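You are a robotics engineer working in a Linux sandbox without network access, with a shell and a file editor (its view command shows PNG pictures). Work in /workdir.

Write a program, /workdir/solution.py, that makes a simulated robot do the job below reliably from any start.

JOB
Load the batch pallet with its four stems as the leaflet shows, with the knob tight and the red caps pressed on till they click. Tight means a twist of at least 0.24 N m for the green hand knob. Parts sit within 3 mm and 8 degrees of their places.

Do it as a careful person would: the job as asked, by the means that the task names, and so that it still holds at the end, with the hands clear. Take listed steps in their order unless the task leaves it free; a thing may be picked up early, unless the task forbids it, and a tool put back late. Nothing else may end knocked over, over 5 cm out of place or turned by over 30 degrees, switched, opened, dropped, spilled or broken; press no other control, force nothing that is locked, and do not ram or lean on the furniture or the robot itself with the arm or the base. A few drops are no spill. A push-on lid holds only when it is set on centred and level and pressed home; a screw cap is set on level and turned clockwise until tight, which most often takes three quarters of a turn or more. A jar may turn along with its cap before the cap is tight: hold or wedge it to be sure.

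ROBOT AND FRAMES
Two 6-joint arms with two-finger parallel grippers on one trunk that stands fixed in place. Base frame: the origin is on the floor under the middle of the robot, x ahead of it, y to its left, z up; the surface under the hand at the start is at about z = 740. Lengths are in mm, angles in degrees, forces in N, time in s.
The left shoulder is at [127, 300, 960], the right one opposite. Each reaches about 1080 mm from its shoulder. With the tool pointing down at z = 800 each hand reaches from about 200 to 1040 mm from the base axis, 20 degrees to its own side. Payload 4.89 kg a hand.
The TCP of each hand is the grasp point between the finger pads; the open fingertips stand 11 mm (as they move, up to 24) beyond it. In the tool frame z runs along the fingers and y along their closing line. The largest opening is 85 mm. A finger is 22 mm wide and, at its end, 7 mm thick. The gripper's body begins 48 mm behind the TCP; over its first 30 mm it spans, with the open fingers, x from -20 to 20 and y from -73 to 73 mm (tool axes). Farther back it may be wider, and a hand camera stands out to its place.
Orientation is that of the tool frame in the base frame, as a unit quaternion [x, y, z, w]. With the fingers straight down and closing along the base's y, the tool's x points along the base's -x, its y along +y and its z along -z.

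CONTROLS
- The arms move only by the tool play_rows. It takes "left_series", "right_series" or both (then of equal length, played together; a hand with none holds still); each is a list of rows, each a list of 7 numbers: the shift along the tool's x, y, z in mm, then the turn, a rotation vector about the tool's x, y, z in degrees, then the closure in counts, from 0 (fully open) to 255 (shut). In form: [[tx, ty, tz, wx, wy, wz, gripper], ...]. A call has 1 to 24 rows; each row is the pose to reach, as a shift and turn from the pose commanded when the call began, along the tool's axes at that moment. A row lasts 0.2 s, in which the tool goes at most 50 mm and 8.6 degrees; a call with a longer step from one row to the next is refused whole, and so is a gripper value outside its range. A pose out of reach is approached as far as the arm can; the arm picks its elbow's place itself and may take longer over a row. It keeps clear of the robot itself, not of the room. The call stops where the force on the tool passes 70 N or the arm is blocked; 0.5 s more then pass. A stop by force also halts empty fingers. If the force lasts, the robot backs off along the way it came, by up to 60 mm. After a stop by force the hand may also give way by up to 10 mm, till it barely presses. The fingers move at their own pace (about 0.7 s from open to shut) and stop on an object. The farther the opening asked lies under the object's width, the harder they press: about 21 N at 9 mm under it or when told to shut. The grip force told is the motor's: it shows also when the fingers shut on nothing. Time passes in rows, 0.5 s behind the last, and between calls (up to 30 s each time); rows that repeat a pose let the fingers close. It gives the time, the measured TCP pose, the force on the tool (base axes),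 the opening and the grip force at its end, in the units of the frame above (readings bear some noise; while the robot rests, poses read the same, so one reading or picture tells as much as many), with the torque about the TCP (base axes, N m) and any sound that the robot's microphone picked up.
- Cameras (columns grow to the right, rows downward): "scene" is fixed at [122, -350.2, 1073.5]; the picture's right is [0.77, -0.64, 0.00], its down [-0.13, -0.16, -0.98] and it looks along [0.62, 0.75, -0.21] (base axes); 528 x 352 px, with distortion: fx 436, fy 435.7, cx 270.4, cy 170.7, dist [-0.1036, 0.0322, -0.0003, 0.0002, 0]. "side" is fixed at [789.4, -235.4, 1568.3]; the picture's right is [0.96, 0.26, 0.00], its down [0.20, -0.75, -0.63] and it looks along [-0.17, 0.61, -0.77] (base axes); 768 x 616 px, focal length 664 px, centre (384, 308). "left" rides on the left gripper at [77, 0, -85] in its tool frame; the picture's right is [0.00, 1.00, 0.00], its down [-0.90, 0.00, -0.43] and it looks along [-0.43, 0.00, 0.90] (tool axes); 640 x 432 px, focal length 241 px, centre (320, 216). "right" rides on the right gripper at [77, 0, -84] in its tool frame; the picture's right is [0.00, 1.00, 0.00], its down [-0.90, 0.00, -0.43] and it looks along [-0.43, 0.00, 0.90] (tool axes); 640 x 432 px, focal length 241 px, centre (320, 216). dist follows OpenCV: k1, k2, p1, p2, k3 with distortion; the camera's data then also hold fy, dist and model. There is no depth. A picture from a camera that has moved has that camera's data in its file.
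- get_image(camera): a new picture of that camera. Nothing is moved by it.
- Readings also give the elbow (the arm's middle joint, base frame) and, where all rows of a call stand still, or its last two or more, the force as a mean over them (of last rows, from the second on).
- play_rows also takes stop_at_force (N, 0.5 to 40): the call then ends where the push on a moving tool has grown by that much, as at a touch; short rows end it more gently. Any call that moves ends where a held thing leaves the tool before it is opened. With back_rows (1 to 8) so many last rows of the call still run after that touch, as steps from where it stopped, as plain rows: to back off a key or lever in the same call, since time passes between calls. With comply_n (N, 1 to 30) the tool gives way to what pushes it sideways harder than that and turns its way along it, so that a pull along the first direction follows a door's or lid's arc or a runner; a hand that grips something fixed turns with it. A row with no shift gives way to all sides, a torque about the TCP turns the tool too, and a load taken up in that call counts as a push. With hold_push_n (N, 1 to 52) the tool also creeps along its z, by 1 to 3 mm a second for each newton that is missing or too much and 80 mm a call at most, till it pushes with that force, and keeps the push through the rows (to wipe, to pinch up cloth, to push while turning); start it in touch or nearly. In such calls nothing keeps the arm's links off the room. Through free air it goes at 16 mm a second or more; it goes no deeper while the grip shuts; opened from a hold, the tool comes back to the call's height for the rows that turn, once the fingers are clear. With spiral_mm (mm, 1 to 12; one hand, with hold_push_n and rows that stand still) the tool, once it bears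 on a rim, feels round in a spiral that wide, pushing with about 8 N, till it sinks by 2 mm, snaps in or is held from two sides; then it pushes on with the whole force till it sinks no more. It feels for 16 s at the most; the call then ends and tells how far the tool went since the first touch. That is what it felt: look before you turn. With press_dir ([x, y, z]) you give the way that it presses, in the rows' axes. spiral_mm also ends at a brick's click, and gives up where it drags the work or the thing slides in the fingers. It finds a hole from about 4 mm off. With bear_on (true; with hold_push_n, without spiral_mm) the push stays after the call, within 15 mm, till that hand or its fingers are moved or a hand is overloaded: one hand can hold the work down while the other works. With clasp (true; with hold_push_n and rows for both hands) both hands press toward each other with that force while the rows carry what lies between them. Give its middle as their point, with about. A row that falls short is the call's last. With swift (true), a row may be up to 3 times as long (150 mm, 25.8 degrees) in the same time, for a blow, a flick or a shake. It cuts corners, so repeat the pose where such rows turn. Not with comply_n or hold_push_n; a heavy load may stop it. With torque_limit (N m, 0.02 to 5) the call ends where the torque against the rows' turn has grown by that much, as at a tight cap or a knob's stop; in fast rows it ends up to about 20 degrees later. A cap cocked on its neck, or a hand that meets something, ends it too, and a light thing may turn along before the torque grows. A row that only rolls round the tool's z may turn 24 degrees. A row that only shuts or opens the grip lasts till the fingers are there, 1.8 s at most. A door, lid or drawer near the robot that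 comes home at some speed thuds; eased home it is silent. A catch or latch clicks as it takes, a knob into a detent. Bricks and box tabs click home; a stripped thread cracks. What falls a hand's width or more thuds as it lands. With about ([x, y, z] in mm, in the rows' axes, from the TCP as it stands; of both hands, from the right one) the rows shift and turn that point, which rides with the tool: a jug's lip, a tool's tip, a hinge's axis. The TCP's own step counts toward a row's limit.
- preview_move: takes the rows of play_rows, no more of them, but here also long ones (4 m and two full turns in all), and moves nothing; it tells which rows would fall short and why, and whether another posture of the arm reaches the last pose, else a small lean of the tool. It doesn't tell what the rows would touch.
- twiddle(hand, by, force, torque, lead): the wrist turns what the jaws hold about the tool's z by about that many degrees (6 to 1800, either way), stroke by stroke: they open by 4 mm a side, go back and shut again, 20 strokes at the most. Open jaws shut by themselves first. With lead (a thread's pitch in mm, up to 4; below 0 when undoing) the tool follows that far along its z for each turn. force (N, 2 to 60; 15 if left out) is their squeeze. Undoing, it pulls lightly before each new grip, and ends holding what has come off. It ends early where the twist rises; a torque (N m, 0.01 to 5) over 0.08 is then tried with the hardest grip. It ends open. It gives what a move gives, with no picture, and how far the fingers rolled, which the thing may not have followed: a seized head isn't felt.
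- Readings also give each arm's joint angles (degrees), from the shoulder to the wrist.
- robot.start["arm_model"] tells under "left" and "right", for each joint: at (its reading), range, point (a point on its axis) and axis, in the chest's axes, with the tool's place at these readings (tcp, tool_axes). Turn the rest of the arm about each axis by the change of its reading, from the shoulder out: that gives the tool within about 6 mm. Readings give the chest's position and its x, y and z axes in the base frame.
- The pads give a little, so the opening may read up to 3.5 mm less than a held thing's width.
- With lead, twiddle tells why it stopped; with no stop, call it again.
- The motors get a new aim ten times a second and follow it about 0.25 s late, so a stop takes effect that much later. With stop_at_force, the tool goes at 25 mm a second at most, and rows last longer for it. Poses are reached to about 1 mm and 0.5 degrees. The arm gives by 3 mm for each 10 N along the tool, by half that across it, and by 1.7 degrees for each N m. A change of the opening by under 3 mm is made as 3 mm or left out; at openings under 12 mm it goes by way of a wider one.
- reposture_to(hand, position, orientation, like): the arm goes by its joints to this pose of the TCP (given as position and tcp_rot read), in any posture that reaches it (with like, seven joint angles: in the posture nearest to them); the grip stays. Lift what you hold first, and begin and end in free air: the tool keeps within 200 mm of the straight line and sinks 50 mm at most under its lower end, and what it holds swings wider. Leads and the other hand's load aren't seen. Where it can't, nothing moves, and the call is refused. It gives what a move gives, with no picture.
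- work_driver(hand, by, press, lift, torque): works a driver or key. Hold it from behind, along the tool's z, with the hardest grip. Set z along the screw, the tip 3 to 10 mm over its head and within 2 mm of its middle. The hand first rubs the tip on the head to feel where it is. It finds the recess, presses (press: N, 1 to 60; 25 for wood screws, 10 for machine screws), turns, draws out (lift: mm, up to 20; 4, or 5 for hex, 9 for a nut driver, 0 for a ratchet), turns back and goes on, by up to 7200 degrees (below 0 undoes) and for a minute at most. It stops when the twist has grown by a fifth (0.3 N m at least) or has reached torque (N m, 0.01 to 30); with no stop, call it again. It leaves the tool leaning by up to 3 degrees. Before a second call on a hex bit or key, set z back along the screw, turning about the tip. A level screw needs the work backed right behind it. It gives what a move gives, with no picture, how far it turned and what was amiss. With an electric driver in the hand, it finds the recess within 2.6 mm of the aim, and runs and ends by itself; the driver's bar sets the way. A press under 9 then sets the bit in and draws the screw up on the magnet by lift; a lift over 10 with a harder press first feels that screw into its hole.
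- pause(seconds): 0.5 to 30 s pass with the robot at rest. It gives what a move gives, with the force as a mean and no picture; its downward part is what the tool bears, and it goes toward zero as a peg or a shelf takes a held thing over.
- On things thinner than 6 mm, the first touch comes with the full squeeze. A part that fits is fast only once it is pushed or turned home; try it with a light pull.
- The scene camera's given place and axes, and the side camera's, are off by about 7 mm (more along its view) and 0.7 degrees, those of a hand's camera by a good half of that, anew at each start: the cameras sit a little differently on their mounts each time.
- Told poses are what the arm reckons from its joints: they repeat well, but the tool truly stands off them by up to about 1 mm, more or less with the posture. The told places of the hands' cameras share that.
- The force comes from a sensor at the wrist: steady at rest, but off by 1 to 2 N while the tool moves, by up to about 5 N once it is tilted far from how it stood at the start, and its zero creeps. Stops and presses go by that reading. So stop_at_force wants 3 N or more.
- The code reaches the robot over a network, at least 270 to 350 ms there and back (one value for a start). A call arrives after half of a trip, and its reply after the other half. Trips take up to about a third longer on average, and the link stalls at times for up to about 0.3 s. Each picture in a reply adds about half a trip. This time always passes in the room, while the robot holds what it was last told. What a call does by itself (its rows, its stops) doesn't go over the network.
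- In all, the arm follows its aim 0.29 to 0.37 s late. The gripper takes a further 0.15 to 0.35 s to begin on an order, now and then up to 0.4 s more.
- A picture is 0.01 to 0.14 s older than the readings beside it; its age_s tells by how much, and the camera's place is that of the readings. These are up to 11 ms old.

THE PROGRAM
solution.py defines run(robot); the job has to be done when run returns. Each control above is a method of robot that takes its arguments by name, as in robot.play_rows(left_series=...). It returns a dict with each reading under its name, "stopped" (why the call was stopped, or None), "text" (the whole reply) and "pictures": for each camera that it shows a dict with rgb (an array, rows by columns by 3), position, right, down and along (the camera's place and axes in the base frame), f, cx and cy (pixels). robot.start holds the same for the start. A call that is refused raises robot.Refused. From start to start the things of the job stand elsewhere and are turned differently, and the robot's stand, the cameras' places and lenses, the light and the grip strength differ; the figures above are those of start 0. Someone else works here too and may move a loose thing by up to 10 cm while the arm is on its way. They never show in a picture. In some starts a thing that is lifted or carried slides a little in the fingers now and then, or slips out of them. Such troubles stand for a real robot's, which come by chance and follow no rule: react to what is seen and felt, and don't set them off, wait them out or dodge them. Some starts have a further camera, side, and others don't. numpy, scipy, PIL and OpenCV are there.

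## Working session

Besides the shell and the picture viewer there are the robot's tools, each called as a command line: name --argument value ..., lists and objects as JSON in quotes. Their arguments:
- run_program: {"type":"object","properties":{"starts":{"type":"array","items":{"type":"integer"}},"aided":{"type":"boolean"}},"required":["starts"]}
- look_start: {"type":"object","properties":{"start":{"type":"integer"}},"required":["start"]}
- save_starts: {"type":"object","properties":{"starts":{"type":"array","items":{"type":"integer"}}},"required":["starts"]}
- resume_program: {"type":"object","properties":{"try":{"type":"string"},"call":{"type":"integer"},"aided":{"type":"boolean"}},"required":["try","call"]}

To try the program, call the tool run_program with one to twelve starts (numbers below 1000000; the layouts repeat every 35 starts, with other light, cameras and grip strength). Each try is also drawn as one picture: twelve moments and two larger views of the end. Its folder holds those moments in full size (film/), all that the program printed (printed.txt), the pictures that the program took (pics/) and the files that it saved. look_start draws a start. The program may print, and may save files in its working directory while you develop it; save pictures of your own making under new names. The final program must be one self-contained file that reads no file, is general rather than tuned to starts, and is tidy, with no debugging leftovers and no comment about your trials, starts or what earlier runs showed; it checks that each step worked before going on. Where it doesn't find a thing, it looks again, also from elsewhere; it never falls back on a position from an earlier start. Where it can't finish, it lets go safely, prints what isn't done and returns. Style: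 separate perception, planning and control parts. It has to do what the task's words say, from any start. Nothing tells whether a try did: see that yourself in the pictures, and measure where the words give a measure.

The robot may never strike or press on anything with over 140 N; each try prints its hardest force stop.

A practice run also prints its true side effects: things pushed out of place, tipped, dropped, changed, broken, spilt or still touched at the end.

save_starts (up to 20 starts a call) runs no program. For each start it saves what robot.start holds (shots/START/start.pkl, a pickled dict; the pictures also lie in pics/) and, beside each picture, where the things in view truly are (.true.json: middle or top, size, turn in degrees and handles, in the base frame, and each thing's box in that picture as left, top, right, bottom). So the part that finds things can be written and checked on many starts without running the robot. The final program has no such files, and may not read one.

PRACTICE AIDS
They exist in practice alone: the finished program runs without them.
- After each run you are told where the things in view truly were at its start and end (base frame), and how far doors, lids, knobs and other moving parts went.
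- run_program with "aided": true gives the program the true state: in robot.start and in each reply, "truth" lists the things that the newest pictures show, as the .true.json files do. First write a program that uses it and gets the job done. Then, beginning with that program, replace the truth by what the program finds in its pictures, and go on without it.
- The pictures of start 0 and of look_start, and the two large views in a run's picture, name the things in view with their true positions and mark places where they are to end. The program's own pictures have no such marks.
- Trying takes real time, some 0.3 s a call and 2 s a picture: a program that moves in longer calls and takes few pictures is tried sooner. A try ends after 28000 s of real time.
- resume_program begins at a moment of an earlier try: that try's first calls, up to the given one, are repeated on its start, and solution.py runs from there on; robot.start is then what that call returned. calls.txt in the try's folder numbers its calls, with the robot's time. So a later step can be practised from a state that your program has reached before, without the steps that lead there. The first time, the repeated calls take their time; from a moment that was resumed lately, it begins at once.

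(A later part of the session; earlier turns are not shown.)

run_program --starts '[70,71,72,75,76,77,79,81,84,86,90,98]'

```text
start 70: the program ran to its end; ended at 989 s after 382 calls; force stops 0; side effects: none; picture: runs/033_start70/film.png
truly, at the start (base frame, mm): round batch pallet middle [765.0, 433.0, 780.0], turned -21.0 degrees; blue stem nest middle [510.0, 389.0, 751.0], turned -147.0 degrees; blasted stem middle [669.0, 37.0, 780.0], turned 41.0 degrees; blue stem nest middle [691.0, 643.0, 751.0], turned 128.0 degrees; blasted stem middle [687.0, 187.0, 780.0], turned 54.0 degrees; blue stem nest middle [572.0, 659.0, 751.0], turned 91.0 degrees; blasted stem middle [901.0, 78.0, 780.0], turned -55.0 degrees; blue stem nest middle [789.0, 761.0, 751.0], turned -170.0 degrees; blasted stem middle [612.0, 10.0, 780.0], turned -103.0 degrees; black clamp disc middle [812.0, 628.0, 750.0], turned -101.0 degrees; thick brass washer middle [598.0, 463.0, 744.0], turned -37.0 degrees; yellow batch peg middle [605.0, 247.0, 758.0], turned 11.0 degrees; red masking cap middle [585.0, 292.0, 748.0], turned 102.0 degrees; red masking cap middle [523.0, 463.0, 748.0], turned 35.0 degrees; red masking cap middle [885.0, 273.0, 748.0], turned 66.0 degrees; red masking cap middle [911.0, 123.0, 748.0], turned -18.0 degrees
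truly, at the end (base frame, mm): round batch pallet middle [764.0, 433.0, 780.0], turned -20.0 degrees; blue stem nest middle [783.0, 485.0, 765.0], turned -110.0 degrees; blasted stem middle [712.0, 452.0, 806.0], turned -20.0 degrees; blue stem nest middle [816.0, 414.0, 765.0], turned 160.0 degrees; blasted stem middle [816.0, 415.0, 806.0], turned -20.0 degrees; blue stem nest middle [712.0, 452.0, 765.0], turned -20.0 degrees; blasted stem middle [784.0, 485.0, 806.0], turned 69.0 degrees; blue stem nest middle [745.0, 382.0, 765.0], turned -110.0 degrees; blasted stem middle [745.0, 382.0, 806.0], turned -110.0 degrees; black clamp disc middle [764.0, 434.0, 788.0], turned -102.0 degrees; thick brass washer middle [764.0, 434.0, 802.0], turned -37.0 degrees; yellow batch peg middle [793.0, 371.0, 766.0], turned 110.0 degrees; red masking cap middle [783.0, 485.0, 842.0], turned 117.0 degrees; red masking cap middle [713.0, 452.0, 842.0], turned -20.0 degrees; red masking cap middle [816.0, 415.0, 842.0], turned 16.0 degrees; red masking cap middle [745.0, 382.0, 842.0], turned -63.0 degrees
The pallet is loaded.

start 71: the program ran to its end; ended at 1046 s after 418 calls; force stops 0; side effects: none; picture: runs/033_start71/film.png
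truly, at the start (base frame, mm): round batch pallet middle [535.0, 414.0, 780.0], turned -110.0 degrees; blue stem nest middle [527.0, 742.0, 751.0], turned -92.0 degrees; blasted stem middle [694.0, 308.0, 780.0], turned -30.0 degrees; blue stem nest middle [813.0, 603.0, 751.0], turned -170.0 degrees; blasted stem middle [575.0, 164.0, 780.0], turned -122.0 degrees; blue stem nest middle [554.0, 634.0, 751.0], turned -139.0 degrees; blasted stem middle [552.0, 219.0, 780.0], turned -73.0 degrees; blue stem nest middle [598.0, 706.0, 751.0], turned 1.0 degrees; blasted stem middle [476.0, 231.0, 780.0], turned -163.0 degrees; black clamp disc middle [680.0, 590.0, 750.0], turned -90.0 degrees; thick brass washer middle [543.0, 556.0, 744.0], turned 119.0 degrees; yellow batch peg middle [385.0, 64.0, 758.0], turned -127.0 degrees; red masking cap middle [334.0, 281.0, 748.0], turned 58.0 degrees; red masking cap middle [705.0, 475.0, 748.0], turned 114.0 degrees; red masking cap middle [731.0, 40.0, 748.0], turned -20.0 degrees; red masking cap middle [796.0, 59.0, 748.0], turned -92.0 degrees
truly, at the end (base frame, mm): round batch pallet middle [535.0, 414.0, 780.0], turned -110.0 degrees; blue stem nest middle [554.0, 465.0, 765.0], turned -110.0 degrees; blasted stem middle [516.0, 362.0, 806.0], turned 71.0 degrees; blue stem nest middle [483.0, 433.0, 765.0], turned 160.0 degrees; blasted stem middle [553.0, 465.0, 806.0], turned -110.0 degrees; blue stem nest middle [516.0, 362.0, 765.0], turned -109.0 degrees; blasted stem middle [587.0, 395.0, 806.0], turned -20.0 degrees; blue stem nest middle [587.0, 395.0, 765.0], turned -20.0 degrees; blasted stem middle [483.0, 432.0, 806.0], turned 161.0 degrees; black clamp disc middle [535.0, 413.0, 788.0],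 turned -91.0 degrees; thick brass washer middle [535.0, 414.0, 802.0], turned 118.0 degrees; yellow batch peg middle [473.0, 384.0, 766.0], turned -117.0 degrees; red masking cap middle [587.0, 395.0, 842.0], turned 54.0 degrees; red masking cap middle [517.0, 362.0, 842.0], turned 111.0 degrees; red masking cap middle [553.0, 465.0, 842.0], turned -19.0 degrees; red masking cap middle [484.0, 432.0, 842.0], turned -80.0 degrees
Looking again: the stem didn't go into its seat.
The pallet is loaded.

start 72: the program ran to its end; ended at 863 s after 350 calls; force stops 0; side effects: none; picture: runs/033_start72/film.png
truly, at the start (base frame, mm): round batch pallet middle [679.0, 395.0, 780.0], turned -105.0 degrees; blue stem nest middle [380.0, 449.0, 751.0], turned -95.0 degrees; blasted stem middle [520.0, 84.0, 780.0], turned 52.0 degrees; blue stem nest middle [633.0, 623.0, 751.0], turned -79.0 degrees; blasted stem middle [538.0, 488.0, 780.0], turned -108.0 degrees; blue stem nest middle [462.0, 456.0, 751.0], turned -122.0 degrees; blasted stem middle [791.0, 146.0, 780.0], turned 52.0 degrees; blue stem nest middle [504.0, 685.0, 751.0], turned -144.0 degrees; blasted stem middle [482.0, 300.0, 780.0], turned -129.0 degrees; black clamp disc middle [739.0, 578.0, 750.0], turned 158.0 degrees; thick brass washer middle [569.0, 642.0, 744.0], turned 37.0 degrees; yellow batch peg middle [515.0, 150.0, 758.0], turned -4.0 degrees; red masking cap middle [837.0, 52.0, 748.0], turned -147.0 degrees; red masking cap middle [409.0, 321.0, 748.0], turned -150.0 degrees; red masking cap middle [524.0, 324.0, 748.0], turned -105.0 degrees; red masking cap middle [564.0, 235.0, 748.0], turned -100.0 degrees
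truly, at the end (base frame, mm): round batch pallet middle [679.0, 395.0, 780.0], turned -105.0 degrees; blue stem nest middle [694.0, 448.0, 765.0], turned -105.0 degrees; blasted stem middle [626.0, 410.0, 806.0], turned -16.0 degrees; blue stem nest middle [732.0, 381.0, 765.0], turned -15.0 degrees; blasted stem middle [664.0, 342.0, 806.0], turned -105.0 degrees; blue stem nest middle [664.0, 342.0, 765.0], turned -105.0 degrees; blasted stem middle [694.0, 448.0, 806.0], turned 74.0 degrees; blue stem nest middle [626.0, 410.0, 765.0], turned 164.0 degrees; blasted stem middle [732.0, 380.0, 806.0], turned 164.0 degrees; black clamp disc middle [680.0, 395.0, 788.0], turned 161.0 degrees; thick brass washer middle [679.0, 395.0, 802.0], turned 39.0 degrees; yellow batch peg middle [620.0, 362.0, 766.0], turned 10.0 degrees; red masking cap middle [626.0, 410.0, 842.0], turned -101.0 degrees; red masking cap middle [694.0, 448.0, 842.0], turned -126.0 degrees; red masking cap middle [664.0, 342.0, 842.0], turned -90.0 degrees; red masking cap middle [732.0, 380.0, 842.0], turned -62.0 degrees
The pallet is loaded.

start 75: the program ran to its end; ended at 893 s after 349 calls; force stops 0; side effects: none; picture: runs/033_start75/film.png
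truly, at the start (base frame, mm): round batch pallet middle [598.0, 433.0, 780.0], turned -92.0 degrees; blue stem nest middle [606.0, 761.0, 751.0], turned -62.0 degrees; blasted stem middle [553.0, 150.0, 780.0], turned 105.0 degrees; blue stem nest middle [647.0, 581.0, 751.0], turned -21.0 degrees; blasted stem middle [639.0, 300.0, 780.0], turned -46.0 degrees; blue stem nest middle [691.0, 706.0, 751.0], turned -19.0 degrees; blasted stem middle [746.0, 33.0, 780.0], turned -96.0 degrees; blue stem nest middle [721.0, 566.0, 751.0], turned -98.0 degrees; blasted stem middle [742.0, 202.0, 780.0], turned 120.0 degrees; black clamp disc middle [465.0, 279.0, 750.0], turned 13.0 degrees; thick brass washer middle [717.0, 399.0, 744.0], turned 88.0 degrees; yellow batch peg middle [567.0, 206.0, 758.0], turned 128.0 degrees; red masking cap middle [687.0, 49.0, 748.0], turned -10.0 degrees; red masking cap middle [335.0, 154.0, 748.0], turned -68.0 degrees; red masking cap middle [611.0, 24.0, 748.0], turned 131.0 degrees; red masking cap middle [486.0, 90.0, 748.0], turned 134.0 degrees
truly, at the end (base frame, mm): round batch pallet middle [598.0, 433.0, 780.0], turned -92.0 degrees; blue stem nest middle [543.0, 435.0, 765.0], turned -2.0 degrees; blasted stem middle [600.0, 488.0, 806.0], turned -93.0 degrees; blue stem nest middle [596.0, 379.0, 765.0], turned 88.0 degrees; blasted stem middle [596.0, 379.0, 806.0], turned 88.0 degrees; blue stem nest middle [600.0, 488.0, 765.0], turned 88.0 degrees; blasted stem middle [543.0, 435.0, 806.0], turned 178.0 degrees; blue stem nest middle [653.0, 431.0, 765.0], turned 178.0 degrees; blasted stem middle [653.0, 431.0, 806.0], turned 179.0 degrees; black clamp disc middle [598.0, 434.0, 789.0], turned 41.0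 degrees; thick brass washer middle [598.0, 434.0, 803.0], turned 107.0 degrees; yellow batch peg middle [548.0, 387.0, 766.0], turned 156.0 degrees; red masking cap middle [600.0, 488.0, 843.0], turned -57.0 degrees; red masking cap middle [653.0, 431.0, 842.0], turned -37.0 degrees; red masking cap middle [543.0, 435.0, 843.0], turned 143.0 degrees; red masking cap middle [596.0, 380.0, 842.0], turned 159.0 degrees
The pallet is loaded.

start 76: the program ran to its end; ended at 1002 s after 401 calls; force stops 0; side effects: none; picture: runs/033_start76/film.png
truly, at the start (base frame, mm): round batch pallet middle [693.0, 411.0, 780.0], turned -112.0 degrees; blue stem nest middle [481.0, 661.0, 751.0], turned -134.0 degrees; blasted stem middle [760.0, 85.0, 780.0], turned -25.0 degrees; blue stem nest middle [504.0, 551.0, 751.0], turned -110.0 degrees; blasted stem middle [625.0, 0.0, 780.0], turned -106.0 degrees; blue stem nest middle [727.0, 563.0, 751.0], turned 15.0 degrees; blasted stem middle [806.0, 125.0, 780.0], turned 58.0 degrees; blue stem nest middle [589.0, 664.0, 751.0], turned -32.0 degrees; blasted stem middle [593.0, 87.0, 780.0], turned 119.0 degrees; black clamp disc middle [801.0, 699.0, 750.0], turned 136.0 degrees; thick brass washer middle [672.0, 655.0, 744.0], turned 66.0 degrees; yellow batch peg middle [593.0, 208.0, 758.0], turned 21.0 degrees; red masking cap middle [662.0, 600.0, 748.0], turned -53.0 degrees; red masking cap middle [621.0, 558.0, 748.0], turned 32.0 degrees; red masking cap middle [519.0, 252.0, 748.0], turned 100.0 degrees; red masking cap middle [520.0, 123.0, 748.0], turned -96.0 degrees
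truly, at the end (base frame, mm): round batch pallet middle [693.0, 410.0, 780.0], turned -112.0 degrees; blue stem nest middle [643.0, 431.0, 765.0], turned 157.0 degrees; blasted stem middle [744.0, 389.0, 806.0], turned -24.0 degrees; blue stem nest middle [744.0, 389.0, 765.0], turned 157.0 degrees; blasted stem middle [643.0, 431.0, 806.0], turned 157.0 degrees; blue stem nest middle [672.0, 359.0, 765.0], turned 68.0 degrees; blasted stem middle [672.0, 360.0, 806.0], turned 68.0 degrees; blue stem nest middle [714.0, 461.0, 765.0], turned 67.0 degrees; blasted stem middle [714.0, 461.0, 806.0], turned -114.0 degrees; black clamp disc middle [694.0, 411.0, 788.0], turned 134.0 degrees; thick brass washer middle [694.0, 411.0, 802.0], turned 62.0 degrees; yellow batch peg middle [630.0, 385.0, 766.0], turned 31.0 degrees; red masking cap middle [672.0, 360.0, 842.0], turned -61.0 degrees; red masking cap middle [643.0, 431.0, 842.0], turned 4.0 degrees; red masking cap middle [744.0, 389.0, 842.0], turned 51.0 degrees; red masking cap middle [714.0, 461.0, 842.0], turned -71.0 degrees
Looking again: the part slipped out of the fingers.
The pallet is loaded.

start 77: the program ran to its end; ended at 944 s after 369 calls; force stops 0; side effects: none; picture: runs/033_start77/film.png
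truly, at the start (base frame, mm): round batch pallet middle [685.0, 403.0, 780.0], turned -113.0 degrees; blue stem nest middle [576.0, 552.0, 751.0], turned -84.0 degrees; blasted stem middle [551.0, 233.0, 780.0], turned 24.0 degrees; blue stem nest middle [422.0, 562.0, 751.0], turned -36.0 degrees; blasted stem middle [445.0, 415.0, 780.0], turned 169.0 degrees; blue stem nest middle [502.0, 461.0, 751.0], turned 173.0 degrees; blasted stem middle [724.0, 86.0, 780.0], turned 65.0 degrees; blue stem nest middle [734.0, 600.0, 751.0], turned 130.0 degrees; blasted stem middle [801.0, 105.0, 780.0], turned 19.0 degrees; black clamp disc middle [744.0, 809.0, 750.0], turned 167.0 degrees; thick brass washer middle [520.0, 760.0, 744.0], turned 157.0 degrees; yellow batch peg middle [382.0, 195.0, 758.0], turned -16.0 degrees; red masking cap middle [514.0, 392.0, 748.0], turned -14.0 degrees; red masking cap middle [494.0, 292.0, 748.0], turned -118.0 degrees; red masking cap middle [525.0, -19.0, 748.0], turned -114.0 degrees; red masking cap middle [590.0, 144.0, 748.0], turned 27.0 degrees
truly, at the end (base frame, mm): round batch pallet middle [685.0, 403.0, 780.0], turned -113.0 degrees; blue stem nest middle [664.0, 352.0, 765.0], turned -114.0 degrees; blasted stem middle [664.0, 352.0, 806.0], turned 66.0 degrees; blue stem nest middle [634.0, 424.0, 765.0], turned -23.0 degrees; blasted stem middle [736.0, 381.0, 806.0], turned 157.0 degrees; blue stem nest middle [736.0, 381.0, 765.0], turned 157.0 degrees; blasted stem middle [706.0, 453.0, 806.0], turned 68.0 degrees; blue stem nest middle [706.0, 453.0, 765.0], turned -113.0 degrees; blasted stem middle [634.0, 424.0, 806.0], turned -22.0 degrees; black clamp disc middle [685.0, 403.0, 789.0], turned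 170.0 degrees; thick brass washer middle [685.0, 403.0, 803.0], turned 154.0 degrees; yellow batch peg middle [622.0, 377.0, 766.0], turned -8.0 degrees; red masking cap middle [664.0, 353.0, 843.0], turned -23.0 degrees; red masking cap middle [736.0, 381.0, 843.0], turned -108.0 degrees; red masking cap middle [635.0, 424.0, 842.0], turned -167.0 degrees; red masking cap middle [706.0, 453.0, 842.0], turned 43.0 degrees
Looking again: a part is no longer where it was.
The pallet is loaded.

start 79: the program ran to its end; ended at 849 s after 344 calls; force stops 0; side effects: none; picture: runs/033_start79/film.png
truly, at the start (base frame, mm): round batch pallet middle [695.0, 396.0, 780.0], turned -98.0 degrees; blue stem nest middle [687.0, 646.0, 751.0], turned -165.0 degrees; blasted stem middle [508.0, 400.0, 780.0], turned -88.0 degrees; blue stem nest middle [705.0, 585.0, 751.0], turned 174.0 degrees; blasted stem middle [904.0, 192.0, 780.0], turned -168.0 degrees; blue stem nest middle [409.0, 395.0, 751.0], turned 178.0 degrees; blasted stem middle [584.0, 223.0, 780.0], turned 74.0 degrees; blue stem nest middle [445.0, 628.0, 751.0], turned -163.0 degrees; blasted stem middle [574.0, 119.0, 780.0], turned 41.0 degrees; black clamp disc middle [546.0, 587.0, 750.0], turned 7.0 degrees; thick brass washer middle [769.0, 624.0, 744.0], turned 5.0 degrees; yellow batch peg middle [544.0, 373.0, 758.0], turned -128.0 degrees; red masking cap middle [532.0, 72.0, 748.0], turned 72.0 degrees; red masking cap middle [509.0, 286.0, 748.0], turned 0.0 degrees; red masking cap middle [621.0, 208.0, 748.0], turned -92.0 degrees; red masking cap middle [517.0, 183.0, 748.0], turned -21.0 degrees
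truly, at the end (base frame, mm): round batch pallet middle [695.0, 396.0, 780.0], turned -98.0 degrees; blue stem nest middle [749.0, 388.0, 765.0], turned 172.0 degrees; blasted stem middle [687.0, 341.0, 806.0], turned -98.0 degrees; blue stem nest middle [687.0, 341.0, 765.0], turned -98.0 degrees; blasted stem middle [702.0, 450.0, 806.0], turned -97.0 degrees; blue stem nest middle [702.0, 450.0, 765.0], turned -97.0 degrees; blasted stem middle [749.0, 388.0, 806.0], turned -7.0 degrees; blue stem nest middle [640.0, 404.0, 765.0], turned 172.0 degrees; blasted stem middle [641.0, 404.0, 806.0], turned -7.0 degrees; black clamp disc middle [695.0, 396.0, 788.0], turned 19.0 degrees; thick brass washer middle [694.0, 396.0, 802.0], turned 15.0 degrees; yellow batch peg middle [640.0, 355.0, 766.0], turned -106.0 degrees; red masking cap middle [641.0, 404.0, 842.0], turned 30.0 degrees; red masking cap middle [749.0, 388.0, 842.0], turned 18.0 degrees; red masking cap middle [687.0, 341.0, 842.0], turned -94.0 degrees; red masking cap middle [702.0, 450.0, 842.0], turned -8.0 degrees
The pallet is loaded.

start 81: the program ran to its end; ended at 876 s after 344 calls; force stops 0; side effects: none; picture: runs/033_start81/film.png
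truly, at the start (base frame, mm): round batch pallet middle [691.0, 376.0, 780.0], turned -86.0 degrees; blue stem nest middle [573.0, 561.0, 751.0], turned 16.0 degrees; blasted stem middle [609.0, 249.0, 780.0], turned -104.0 degrees; blue stem nest middle [440.0, 660.0, 751.0], turned -172.0 degrees; blasted stem middle [514.0, 179.0, 780.0], turned 37.0 degrees; blue stem nest middle [731.0, 506.0, 751.0], turned -82.0 degrees; blasted stem middle [441.0, 112.0, 780.0], turned 10.0 degrees; blue stem nest middle [654.0, 537.0, 751.0], turned 75.0 degrees; blasted stem middle [670.0, 8.0, 780.0], turned -169.0 degrees; black clamp disc middle [469.0, 426.0, 750.0], turned -60.0 degrees; thick brass washer middle [731.0, 766.0, 744.0], turned -107.0 degrees; yellow batch peg middle [553.0, 10.0, 758.0], turned 52.0 degrees; red masking cap middle [527.0, 248.0, 748.0], turned 70.0 degrees; red masking cap middle [844.0, 153.0, 748.0], turned 137.0 degrees; red masking cap middle [531.0, 300.0, 748.0], turned 48.0 degrees; red masking cap middle [402.0, 334.0, 748.0], turned 94.0 degrees
truly, at the end (base frame, mm): round batch pallet middle [691.0, 376.0, 780.0], turned -86.0 degrees; blue stem nest middle [686.0, 431.0, 765.0], turned 94.0 degrees; blasted stem middle [695.0, 322.0, 806.0], turned -85.0 degrees; blue stem nest middle [636.0, 372.0, 765.0], turned -175.0 degrees; blasted stem middle [746.0, 380.0, 806.0], turned 4.0 degrees; blue stem nest middle [695.0, 322.0, 765.0], turned -85.0 degrees; blasted stem middle [686.0, 431.0, 806.0], turned 95.0 degrees; blue stem nest middle [746.0, 380.0, 765.0], turned 4.0 degrees; blasted stem middle [636.0, 372.0, 806.0], turned -175.0 degrees; black clamp disc middle [691.0, 376.0, 788.0], turned -36.0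 degrees; thick brass washer middle [690.0, 376.0, 802.0], turned -83.0 degrees; yellow batch peg middle [646.0, 325.0, 766.0], turned 87.0 degrees; red masking cap middle [746.0, 380.0, 842.0], turned 89.0 degrees; red masking cap middle [686.0, 431.0, 842.0], turned 157.0 degrees; red masking cap middle [695.0, 322.0, 842.0], turned 44.0 degrees; red masking cap middle [637.0, 372.0, 842.0], turned 112.0 degrees
The pallet is loaded.

start 84: the program ran to its end; ended at 944 s after 376 calls; force stops 0; side effects: none; picture: runs/033_start84/film.png
truly, at the start (base frame, mm): round batch pallet middle [455.0, 386.0, 780.0], turned 19.0 degrees; blue stem nest middle [762.0, 313.0, 751.0], turned -28.0 degrees; blasted stem middle [490.0, 87.0, 780.0], turned 88.0 degrees; blue stem nest middle [526.0, 631.0, 751.0], turned -34.0 degrees; blasted stem middle [592.0, 73.0, 780.0], turned 132.0 degrees; blue stem nest middle [614.0, 442.0, 751.0], turned 23.0 degrees; blasted stem middle [765.0, 439.0, 780.0], turned -52.0 degrees; blue stem nest middle [792.0, 691.0, 751.0], turned -101.0 degrees; blasted stem middle [593.0, 313.0, 780.0], turned -5.0 degrees; black clamp disc middle [648.0, 648.0, 750.0], turned -72.0 degrees; thick brass washer middle [690.0, 756.0, 744.0], turned 68.0 degrees; yellow batch peg middle [489.0, 220.0, 758.0], turned 32.0 degrees; red masking cap middle [751.0, 113.0, 748.0], turned 34.0 degrees; red masking cap middle [738.0, 385.0, 748.0], turned 76.0 degrees; red masking cap middle [567.0, 183.0, 748.0], turned -153.0 degrees; red masking cap middle [637.0, 330.0, 748.0], turned -119.0 degrees
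truly, at the end (base frame, mm): round batch pallet middle [455.0, 386.0, 780.0], turned 19.0 degrees; blue stem nest middle [403.0, 369.0, 765.0], turned 18.0 degrees; blasted stem middle [438.0, 438.0, 806.0], turned -71.0 degrees; blue stem nest middle [438.0, 438.0, 765.0], turned -71.0 degrees; blasted stem middle [472.0, 334.0, 806.0], turned 108.0 degrees; blue stem nest middle [507.0, 404.0, 765.0], turned 19.0 degrees; blasted stem middle [403.0, 369.0, 806.0], turned 18.0 degrees; blue stem nest middle [472.0, 334.0, 765.0], turned 109.0 degrees; blasted stem middle [507.0, 404.0, 806.0], turned 20.0 degrees; black clamp disc middle [456.0, 386.0, 788.0], turned -108.0 degrees; thick brass washer middle [455.0, 386.0, 802.0], turned 35.0 degrees; yellow batch peg middle [516.0, 356.0, 766.0], turned 170.0 degrees; red masking cap middle [472.0, 334.0, 842.0], turned 62.0 degrees; red masking cap middle [403.0, 369.0, 842.0], turned 24.0 degrees; red masking cap middle [438.0, 438.0, 842.0], turned -143.0 degrees; red masking cap middle [507.0, 404.0, 842.0], turned -155.0 degrees
Looking again: a part is no longer where it was.
The pallet is loaded.

start 86: the program ran to its end; ended at 1140 s after 465 calls; force stops 0; side effects: none; picture: runs/033_start86/film.png
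truly, at the start (base frame, mm): round batch pallet middle [727.0, 404.0, 780.0], turned -74.0 degrees; blue stem nest middle [695.0, 648.0, 751.0], turned 147.0 degrees; blasted stem middle [594.0, 357.0, 780.0], turned -100.0 degrees; blue stem nest middle [809.0, 568.0, 751.0], turned 88.0 degrees; blasted stem middle [532.0, 365.0, 780.0], turned 13.0 degrees; blue stem nest middle [853.0, 679.0, 751.0], turned -127.0 degrees; blasted stem middle [556.0, 247.0, 780.0], turned -97.0 degrees; blue stem nest middle [704.0, 559.0, 751.0], turned -84.0 degrees; blasted stem middle [608.0, 183.0, 780.0], turned 74.0 degrees; black clamp disc middle [730.0, 762.0, 750.0], turned -92.0 degrees; thick brass washer middle [619.0, 708.0, 744.0], turned -92.0 degrees; yellow batch peg middle [852.0, 111.0, 749.0], turned 128.0 degrees; red masking cap middle [844.0, 209.0, 748.0], turned 120.0 degrees; red masking cap middle [551.0, 170.0, 748.0], turned -87.0 degrees; red masking cap middle [546.0, 468.0, 748.0], turned -78.0 degrees; red masking cap middle [586.0, 80.0, 748.0], turned 39.0 degrees
truly, at the end (base frame, mm): round batch pallet middle [727.0, 404.0, 780.0], turned -74.0 degrees; blue stem nest middle [711.0, 457.0, 765.0], turned 106.0 degrees; blasted stem middle [742.0, 351.0, 806.0], turned 106.0 degrees; blue stem nest middle [780.0, 420.0, 765.0], turned 16.0 degrees; blasted stem middle [780.0, 420.0, 806.0], turned 16.0 degrees; blue stem nest middle [674.0, 389.0, 765.0], turned -164.0 degrees; blasted stem middle [711.0, 457.0, 806.0], turned 105.0 degrees; blue stem nest middle [742.0, 351.0, 765.0], turned 106.0 degrees; blasted stem middle [674.0, 388.0, 806.0], turned 17.0 degrees; black clamp disc middle [727.0, 404.0, 788.0], turned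 -126.0 degrees; thick brass washer middle [727.0, 404.0, 802.0], turned -127.0 degrees; yellow batch peg middle [695.0, 344.0, 766.0], turned 162.0 degrees; red masking cap middle [780.0, 420.0, 842.0], turned 156.0 degrees; red masking cap middle [711.0, 457.0, 842.0], turned -47.0 degrees; red masking cap middle [742.0, 352.0, 842.0], turned -56.0 degrees; red masking cap middle [674.0, 389.0, 842.0], turned -5.0 degrees
Looking again: the fingers got no proper hold of the nest.
The pallet is loaded.

start 90: the program ran to its end; ended at 866 s after 349 calls; force stops 0; side effects: none; picture: runs/033_start90/film.png
truly, at the start (base frame, mm): round batch pallet middle [642.0, 411.0, 780.0], turned -88.0 degrees; blue stem nest middle [689.0, 769.0, 751.0], turned 90.0 degrees; blasted stem middle [785.0, 90.0, 780.0], turned -121.0 degrees; blue stem nest middle [518.0, 603.0, 751.0], turned 11.0 degrees; blasted stem middle [512.0, 252.0, 780.0], turned 101.0 degrees; blue stem nest middle [408.0, 372.0, 751.0], turned 177.0 degrees; blasted stem middle [534.0, 129.0, 780.0], turned 143.0 degrees; blue stem nest middle [550.0, 732.0, 751.0], turned 77.0 degrees; blasted stem middle [726.0, 107.0, 780.0], turned -151.0 degrees; black clamp disc middle [635.0, 615.0, 750.0], turned 144.0 degrees; thick brass washer middle [735.0, 651.0, 744.0], turned 107.0 degrees; yellow batch peg middle [364.0, 109.0, 758.0], turned 113.0 degrees; red masking cap middle [538.0, 296.0, 748.0], turned 35.0 degrees; red masking cap middle [398.0, 213.0, 748.0], turned -178.0 degrees; red masking cap middle [465.0, 291.0, 748.0], turned 154.0 degrees; red masking cap middle [416.0, 274.0, 748.0], turned -34.0 degrees
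truly, at the end (base frame, mm): round batch pallet middle [642.0, 411.0, 780.0], turned -88.0 degrees; blue stem nest middle [587.0, 409.0, 765.0], turned 2.0 degrees; blasted stem middle [587.0, 409.0, 806.0], turned -178.0 degrees; blue stem nest middle [644.0, 356.0, 765.0], turned 92.0 degrees; blasted stem middle [644.0, 356.0, 806.0], turned -88.0 degrees; blue stem nest middle [697.0, 413.0, 765.0], turned -178.0 degrees; blasted stem middle [697.0, 413.0, 806.0], turned -179.0 degrees; blue stem nest middle [640.0, 466.0, 765.0], turned 92.0 degrees; blasted stem middle [641.0, 466.0, 806.0], turned -87.0 degrees; black clamp disc middle [643.0, 411.0, 788.0], turned 167.0 degrees; thick brass washer middle [642.0, 411.0, 802.0], turned 127.0 degrees; yellow batch peg middle [596.0, 361.0, 766.0], turned 141.0 degrees; red masking cap middle [644.0, 356.0, 842.0], turned 43.0 degrees; red masking cap middle [587.0, 409.0, 842.0], turned -73.0 degrees; red masking cap middle [697.0, 413.0, 842.0], turned 171.0 degrees; red masking cap middle [641.0, 466.0, 842.0], turned -18.0 degrees
The pallet is loaded.

start 98: the program ran to its end; ended at 1480 s after 555 calls; force stops 0; side effects: none; picture: runs/033_start98/film.png
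truly, at the start (base frame, mm): round batch pallet middle [468.0, 308.0, 780.0], turned 62.0 degrees; blue stem nest middle [596.0, 541.0, 751.0], turned -161.0 degrees; blasted stem middle [648.0, 466.0, 780.0], turned 67.0 degrees; blue stem nest middle [846.0, 645.0, 751.0], turned 148.0 degrees; blasted stem middle [807.0, 71.0, 780.0], turned 4.0 degrees; blue stem nest middle [759.0, 637.0, 751.0], turned -160.0 degrees; blasted stem middle [604.0, 21.0, 780.0], turned -7.0 degrees; blue stem nest middle [705.0, 437.0, 751.0], turned -118.0 degrees; blasted stem middle [566.0, 126.0, 780.0], turned 28.0 degrees; black clamp disc middle [548.0, 766.0, 750.0], turned -135.0 degrees; thick brass washer middle [497.0, 460.0, 744.0], turned -100.0 degrees; yellow batch peg middle [626.0, 185.0, 758.0], turned 73.0 degrees; red masking cap middle [534.0, 608.0, 748.0], turned 87.0 degrees; red masking cap middle [670.0, -9.0, 748.0], turned 104.0 degrees; red masking cap middle [524.0, 66.0, 748.0], turned 113.0 degrees; red masking cap middle [619.0, 255.0, 748.0], turned -15.0 degrees
truly, at the end (base frame, mm): round batch pallet middle [468.0, 308.0, 780.0], turned 62.0 degrees; blue stem nest middle [494.0, 357.0, 765.0], turned -118.0 degrees; blasted stem middle [419.0, 334.0, 806.0], turned -28.0 degrees; blue stem nest middle [442.0, 260.0, 765.0], turned -118.0 degrees; blasted stem middle [442.0, 260.0, 806.0], turned 62.0 degrees; blue stem nest middle [419.0, 334.0, 765.0], turned 152.0 degrees; blasted stem middle [516.0, 282.0, 806.0], turned 152.0 degrees; blue stem nest middle [516.0, 282.0, 765.0], turned -28.0 degrees; blasted stem middle [494.0, 356.0, 806.0], turned 62.0 degrees; black clamp disc middle [468.0, 308.0, 788.0], turned -138.0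 degrees; thick brass washer middle [468.0, 308.0, 802.0], turned -104.0 degrees; yellow batch peg middle [533.0, 328.0, 766.0], turned 75.0 degrees; red masking cap middle [442.0, 260.0, 842.0], turned 105.0 degrees; red masking cap middle [516.0, 282.0, 842.0], turned 86.0 degrees; red masking cap middle [420.0, 334.0, 842.0], turned 71.0 degrees; red masking cap middle [494.0, 356.0, 842.0], turned -63.0 degrees
Looking again: the fingers met something on the way to the nest.
Looking again: the part slipped out of the fingers.
The pallet is loaded.
```

View /workdir/runs/033_start98/film.png

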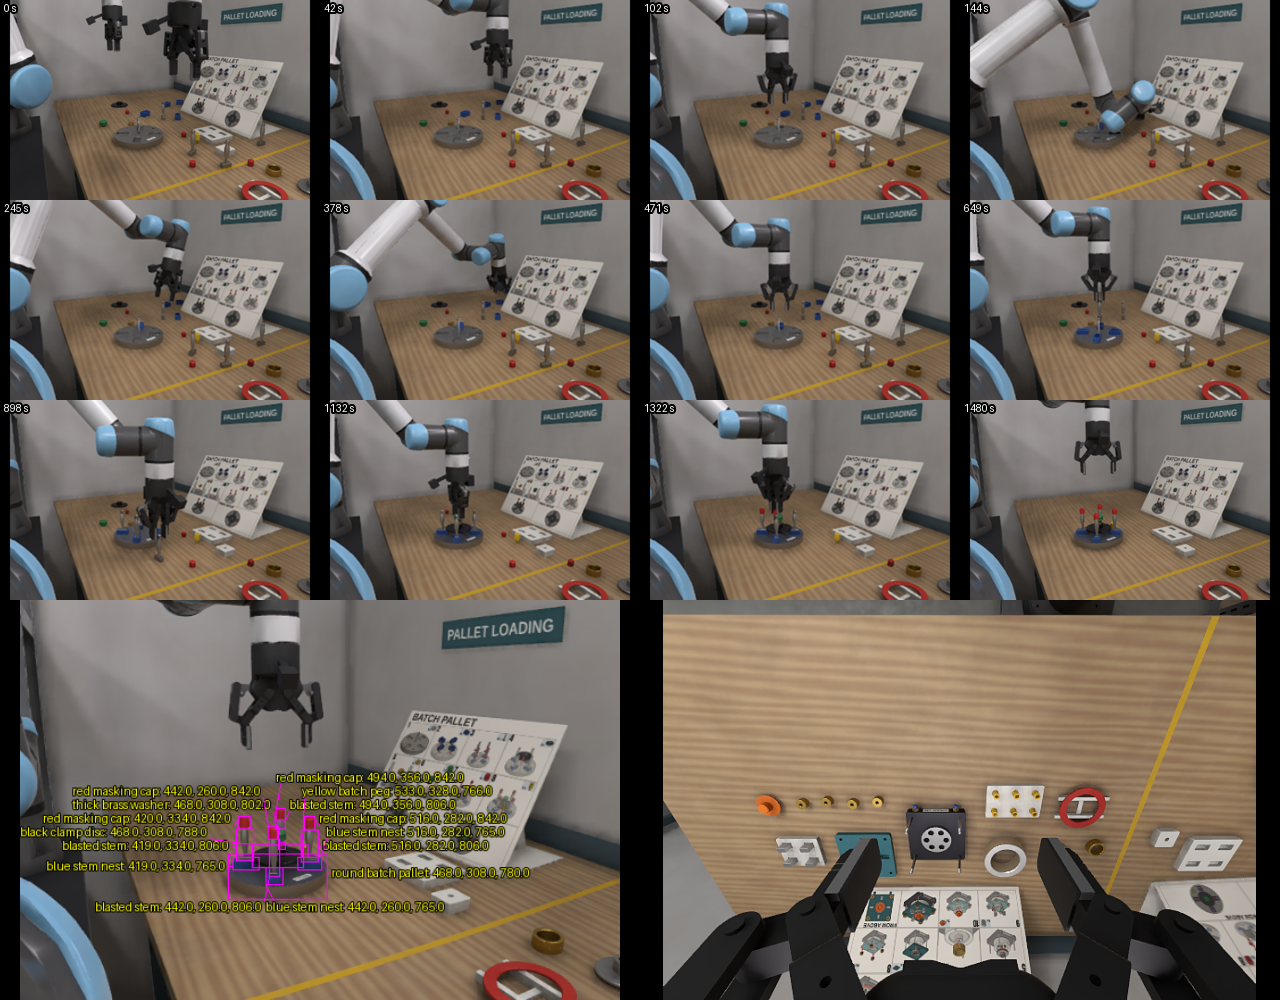

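```bash
cd /workdir; ls runs/033_start98 runs/033_start98/film; grep -n twiddle runs/033_start98/calls.txt | cut -c1-400; sed -n 50,70p runs/033_start98/calls.txt | cut -c1-260
```

```text
runs/033_start98:
calls.txt
film
film.png
pics
printed.txt
solution.py

runs/033_start98/film:
00_0s.png
01_42s.png
02_102s.png
03_144s.png
04_245s.png
05_378s.png
06_471s.png
07_649s.png
08_898s.png
09_1132s.png
10_1322s.png
11_1480s.png
417:417 1073.3 s twiddle
421:421 1131.8 s twiddle
425:425 1191.2 s twiddle
429:429 1214.2 s twiddle
433:433 1233.0 s twiddle
50 123.5 s play_rows
51 125.0 s play_rows
52 126.4 s play_rows
53 126.8 s get_image
54 129.1 s play_rows
55 134.2 s play_rows
56 138.2 s play_rows
57 138.6 s get_image
58 140.1 s play_rows
59 143.9 s play_rows
60 146.1 s play_rows
61 147.5 s play_rows
62 152.1 s play_rows
63 154.0 s play_rows
64 154.4 s get_image
65 158.8 s play_rows
66 159.1 s get_image
67 163.4 s play_rows
68 163.8 s get_image
69 169.5 s play_rows
70 170.9 s play_rows
```

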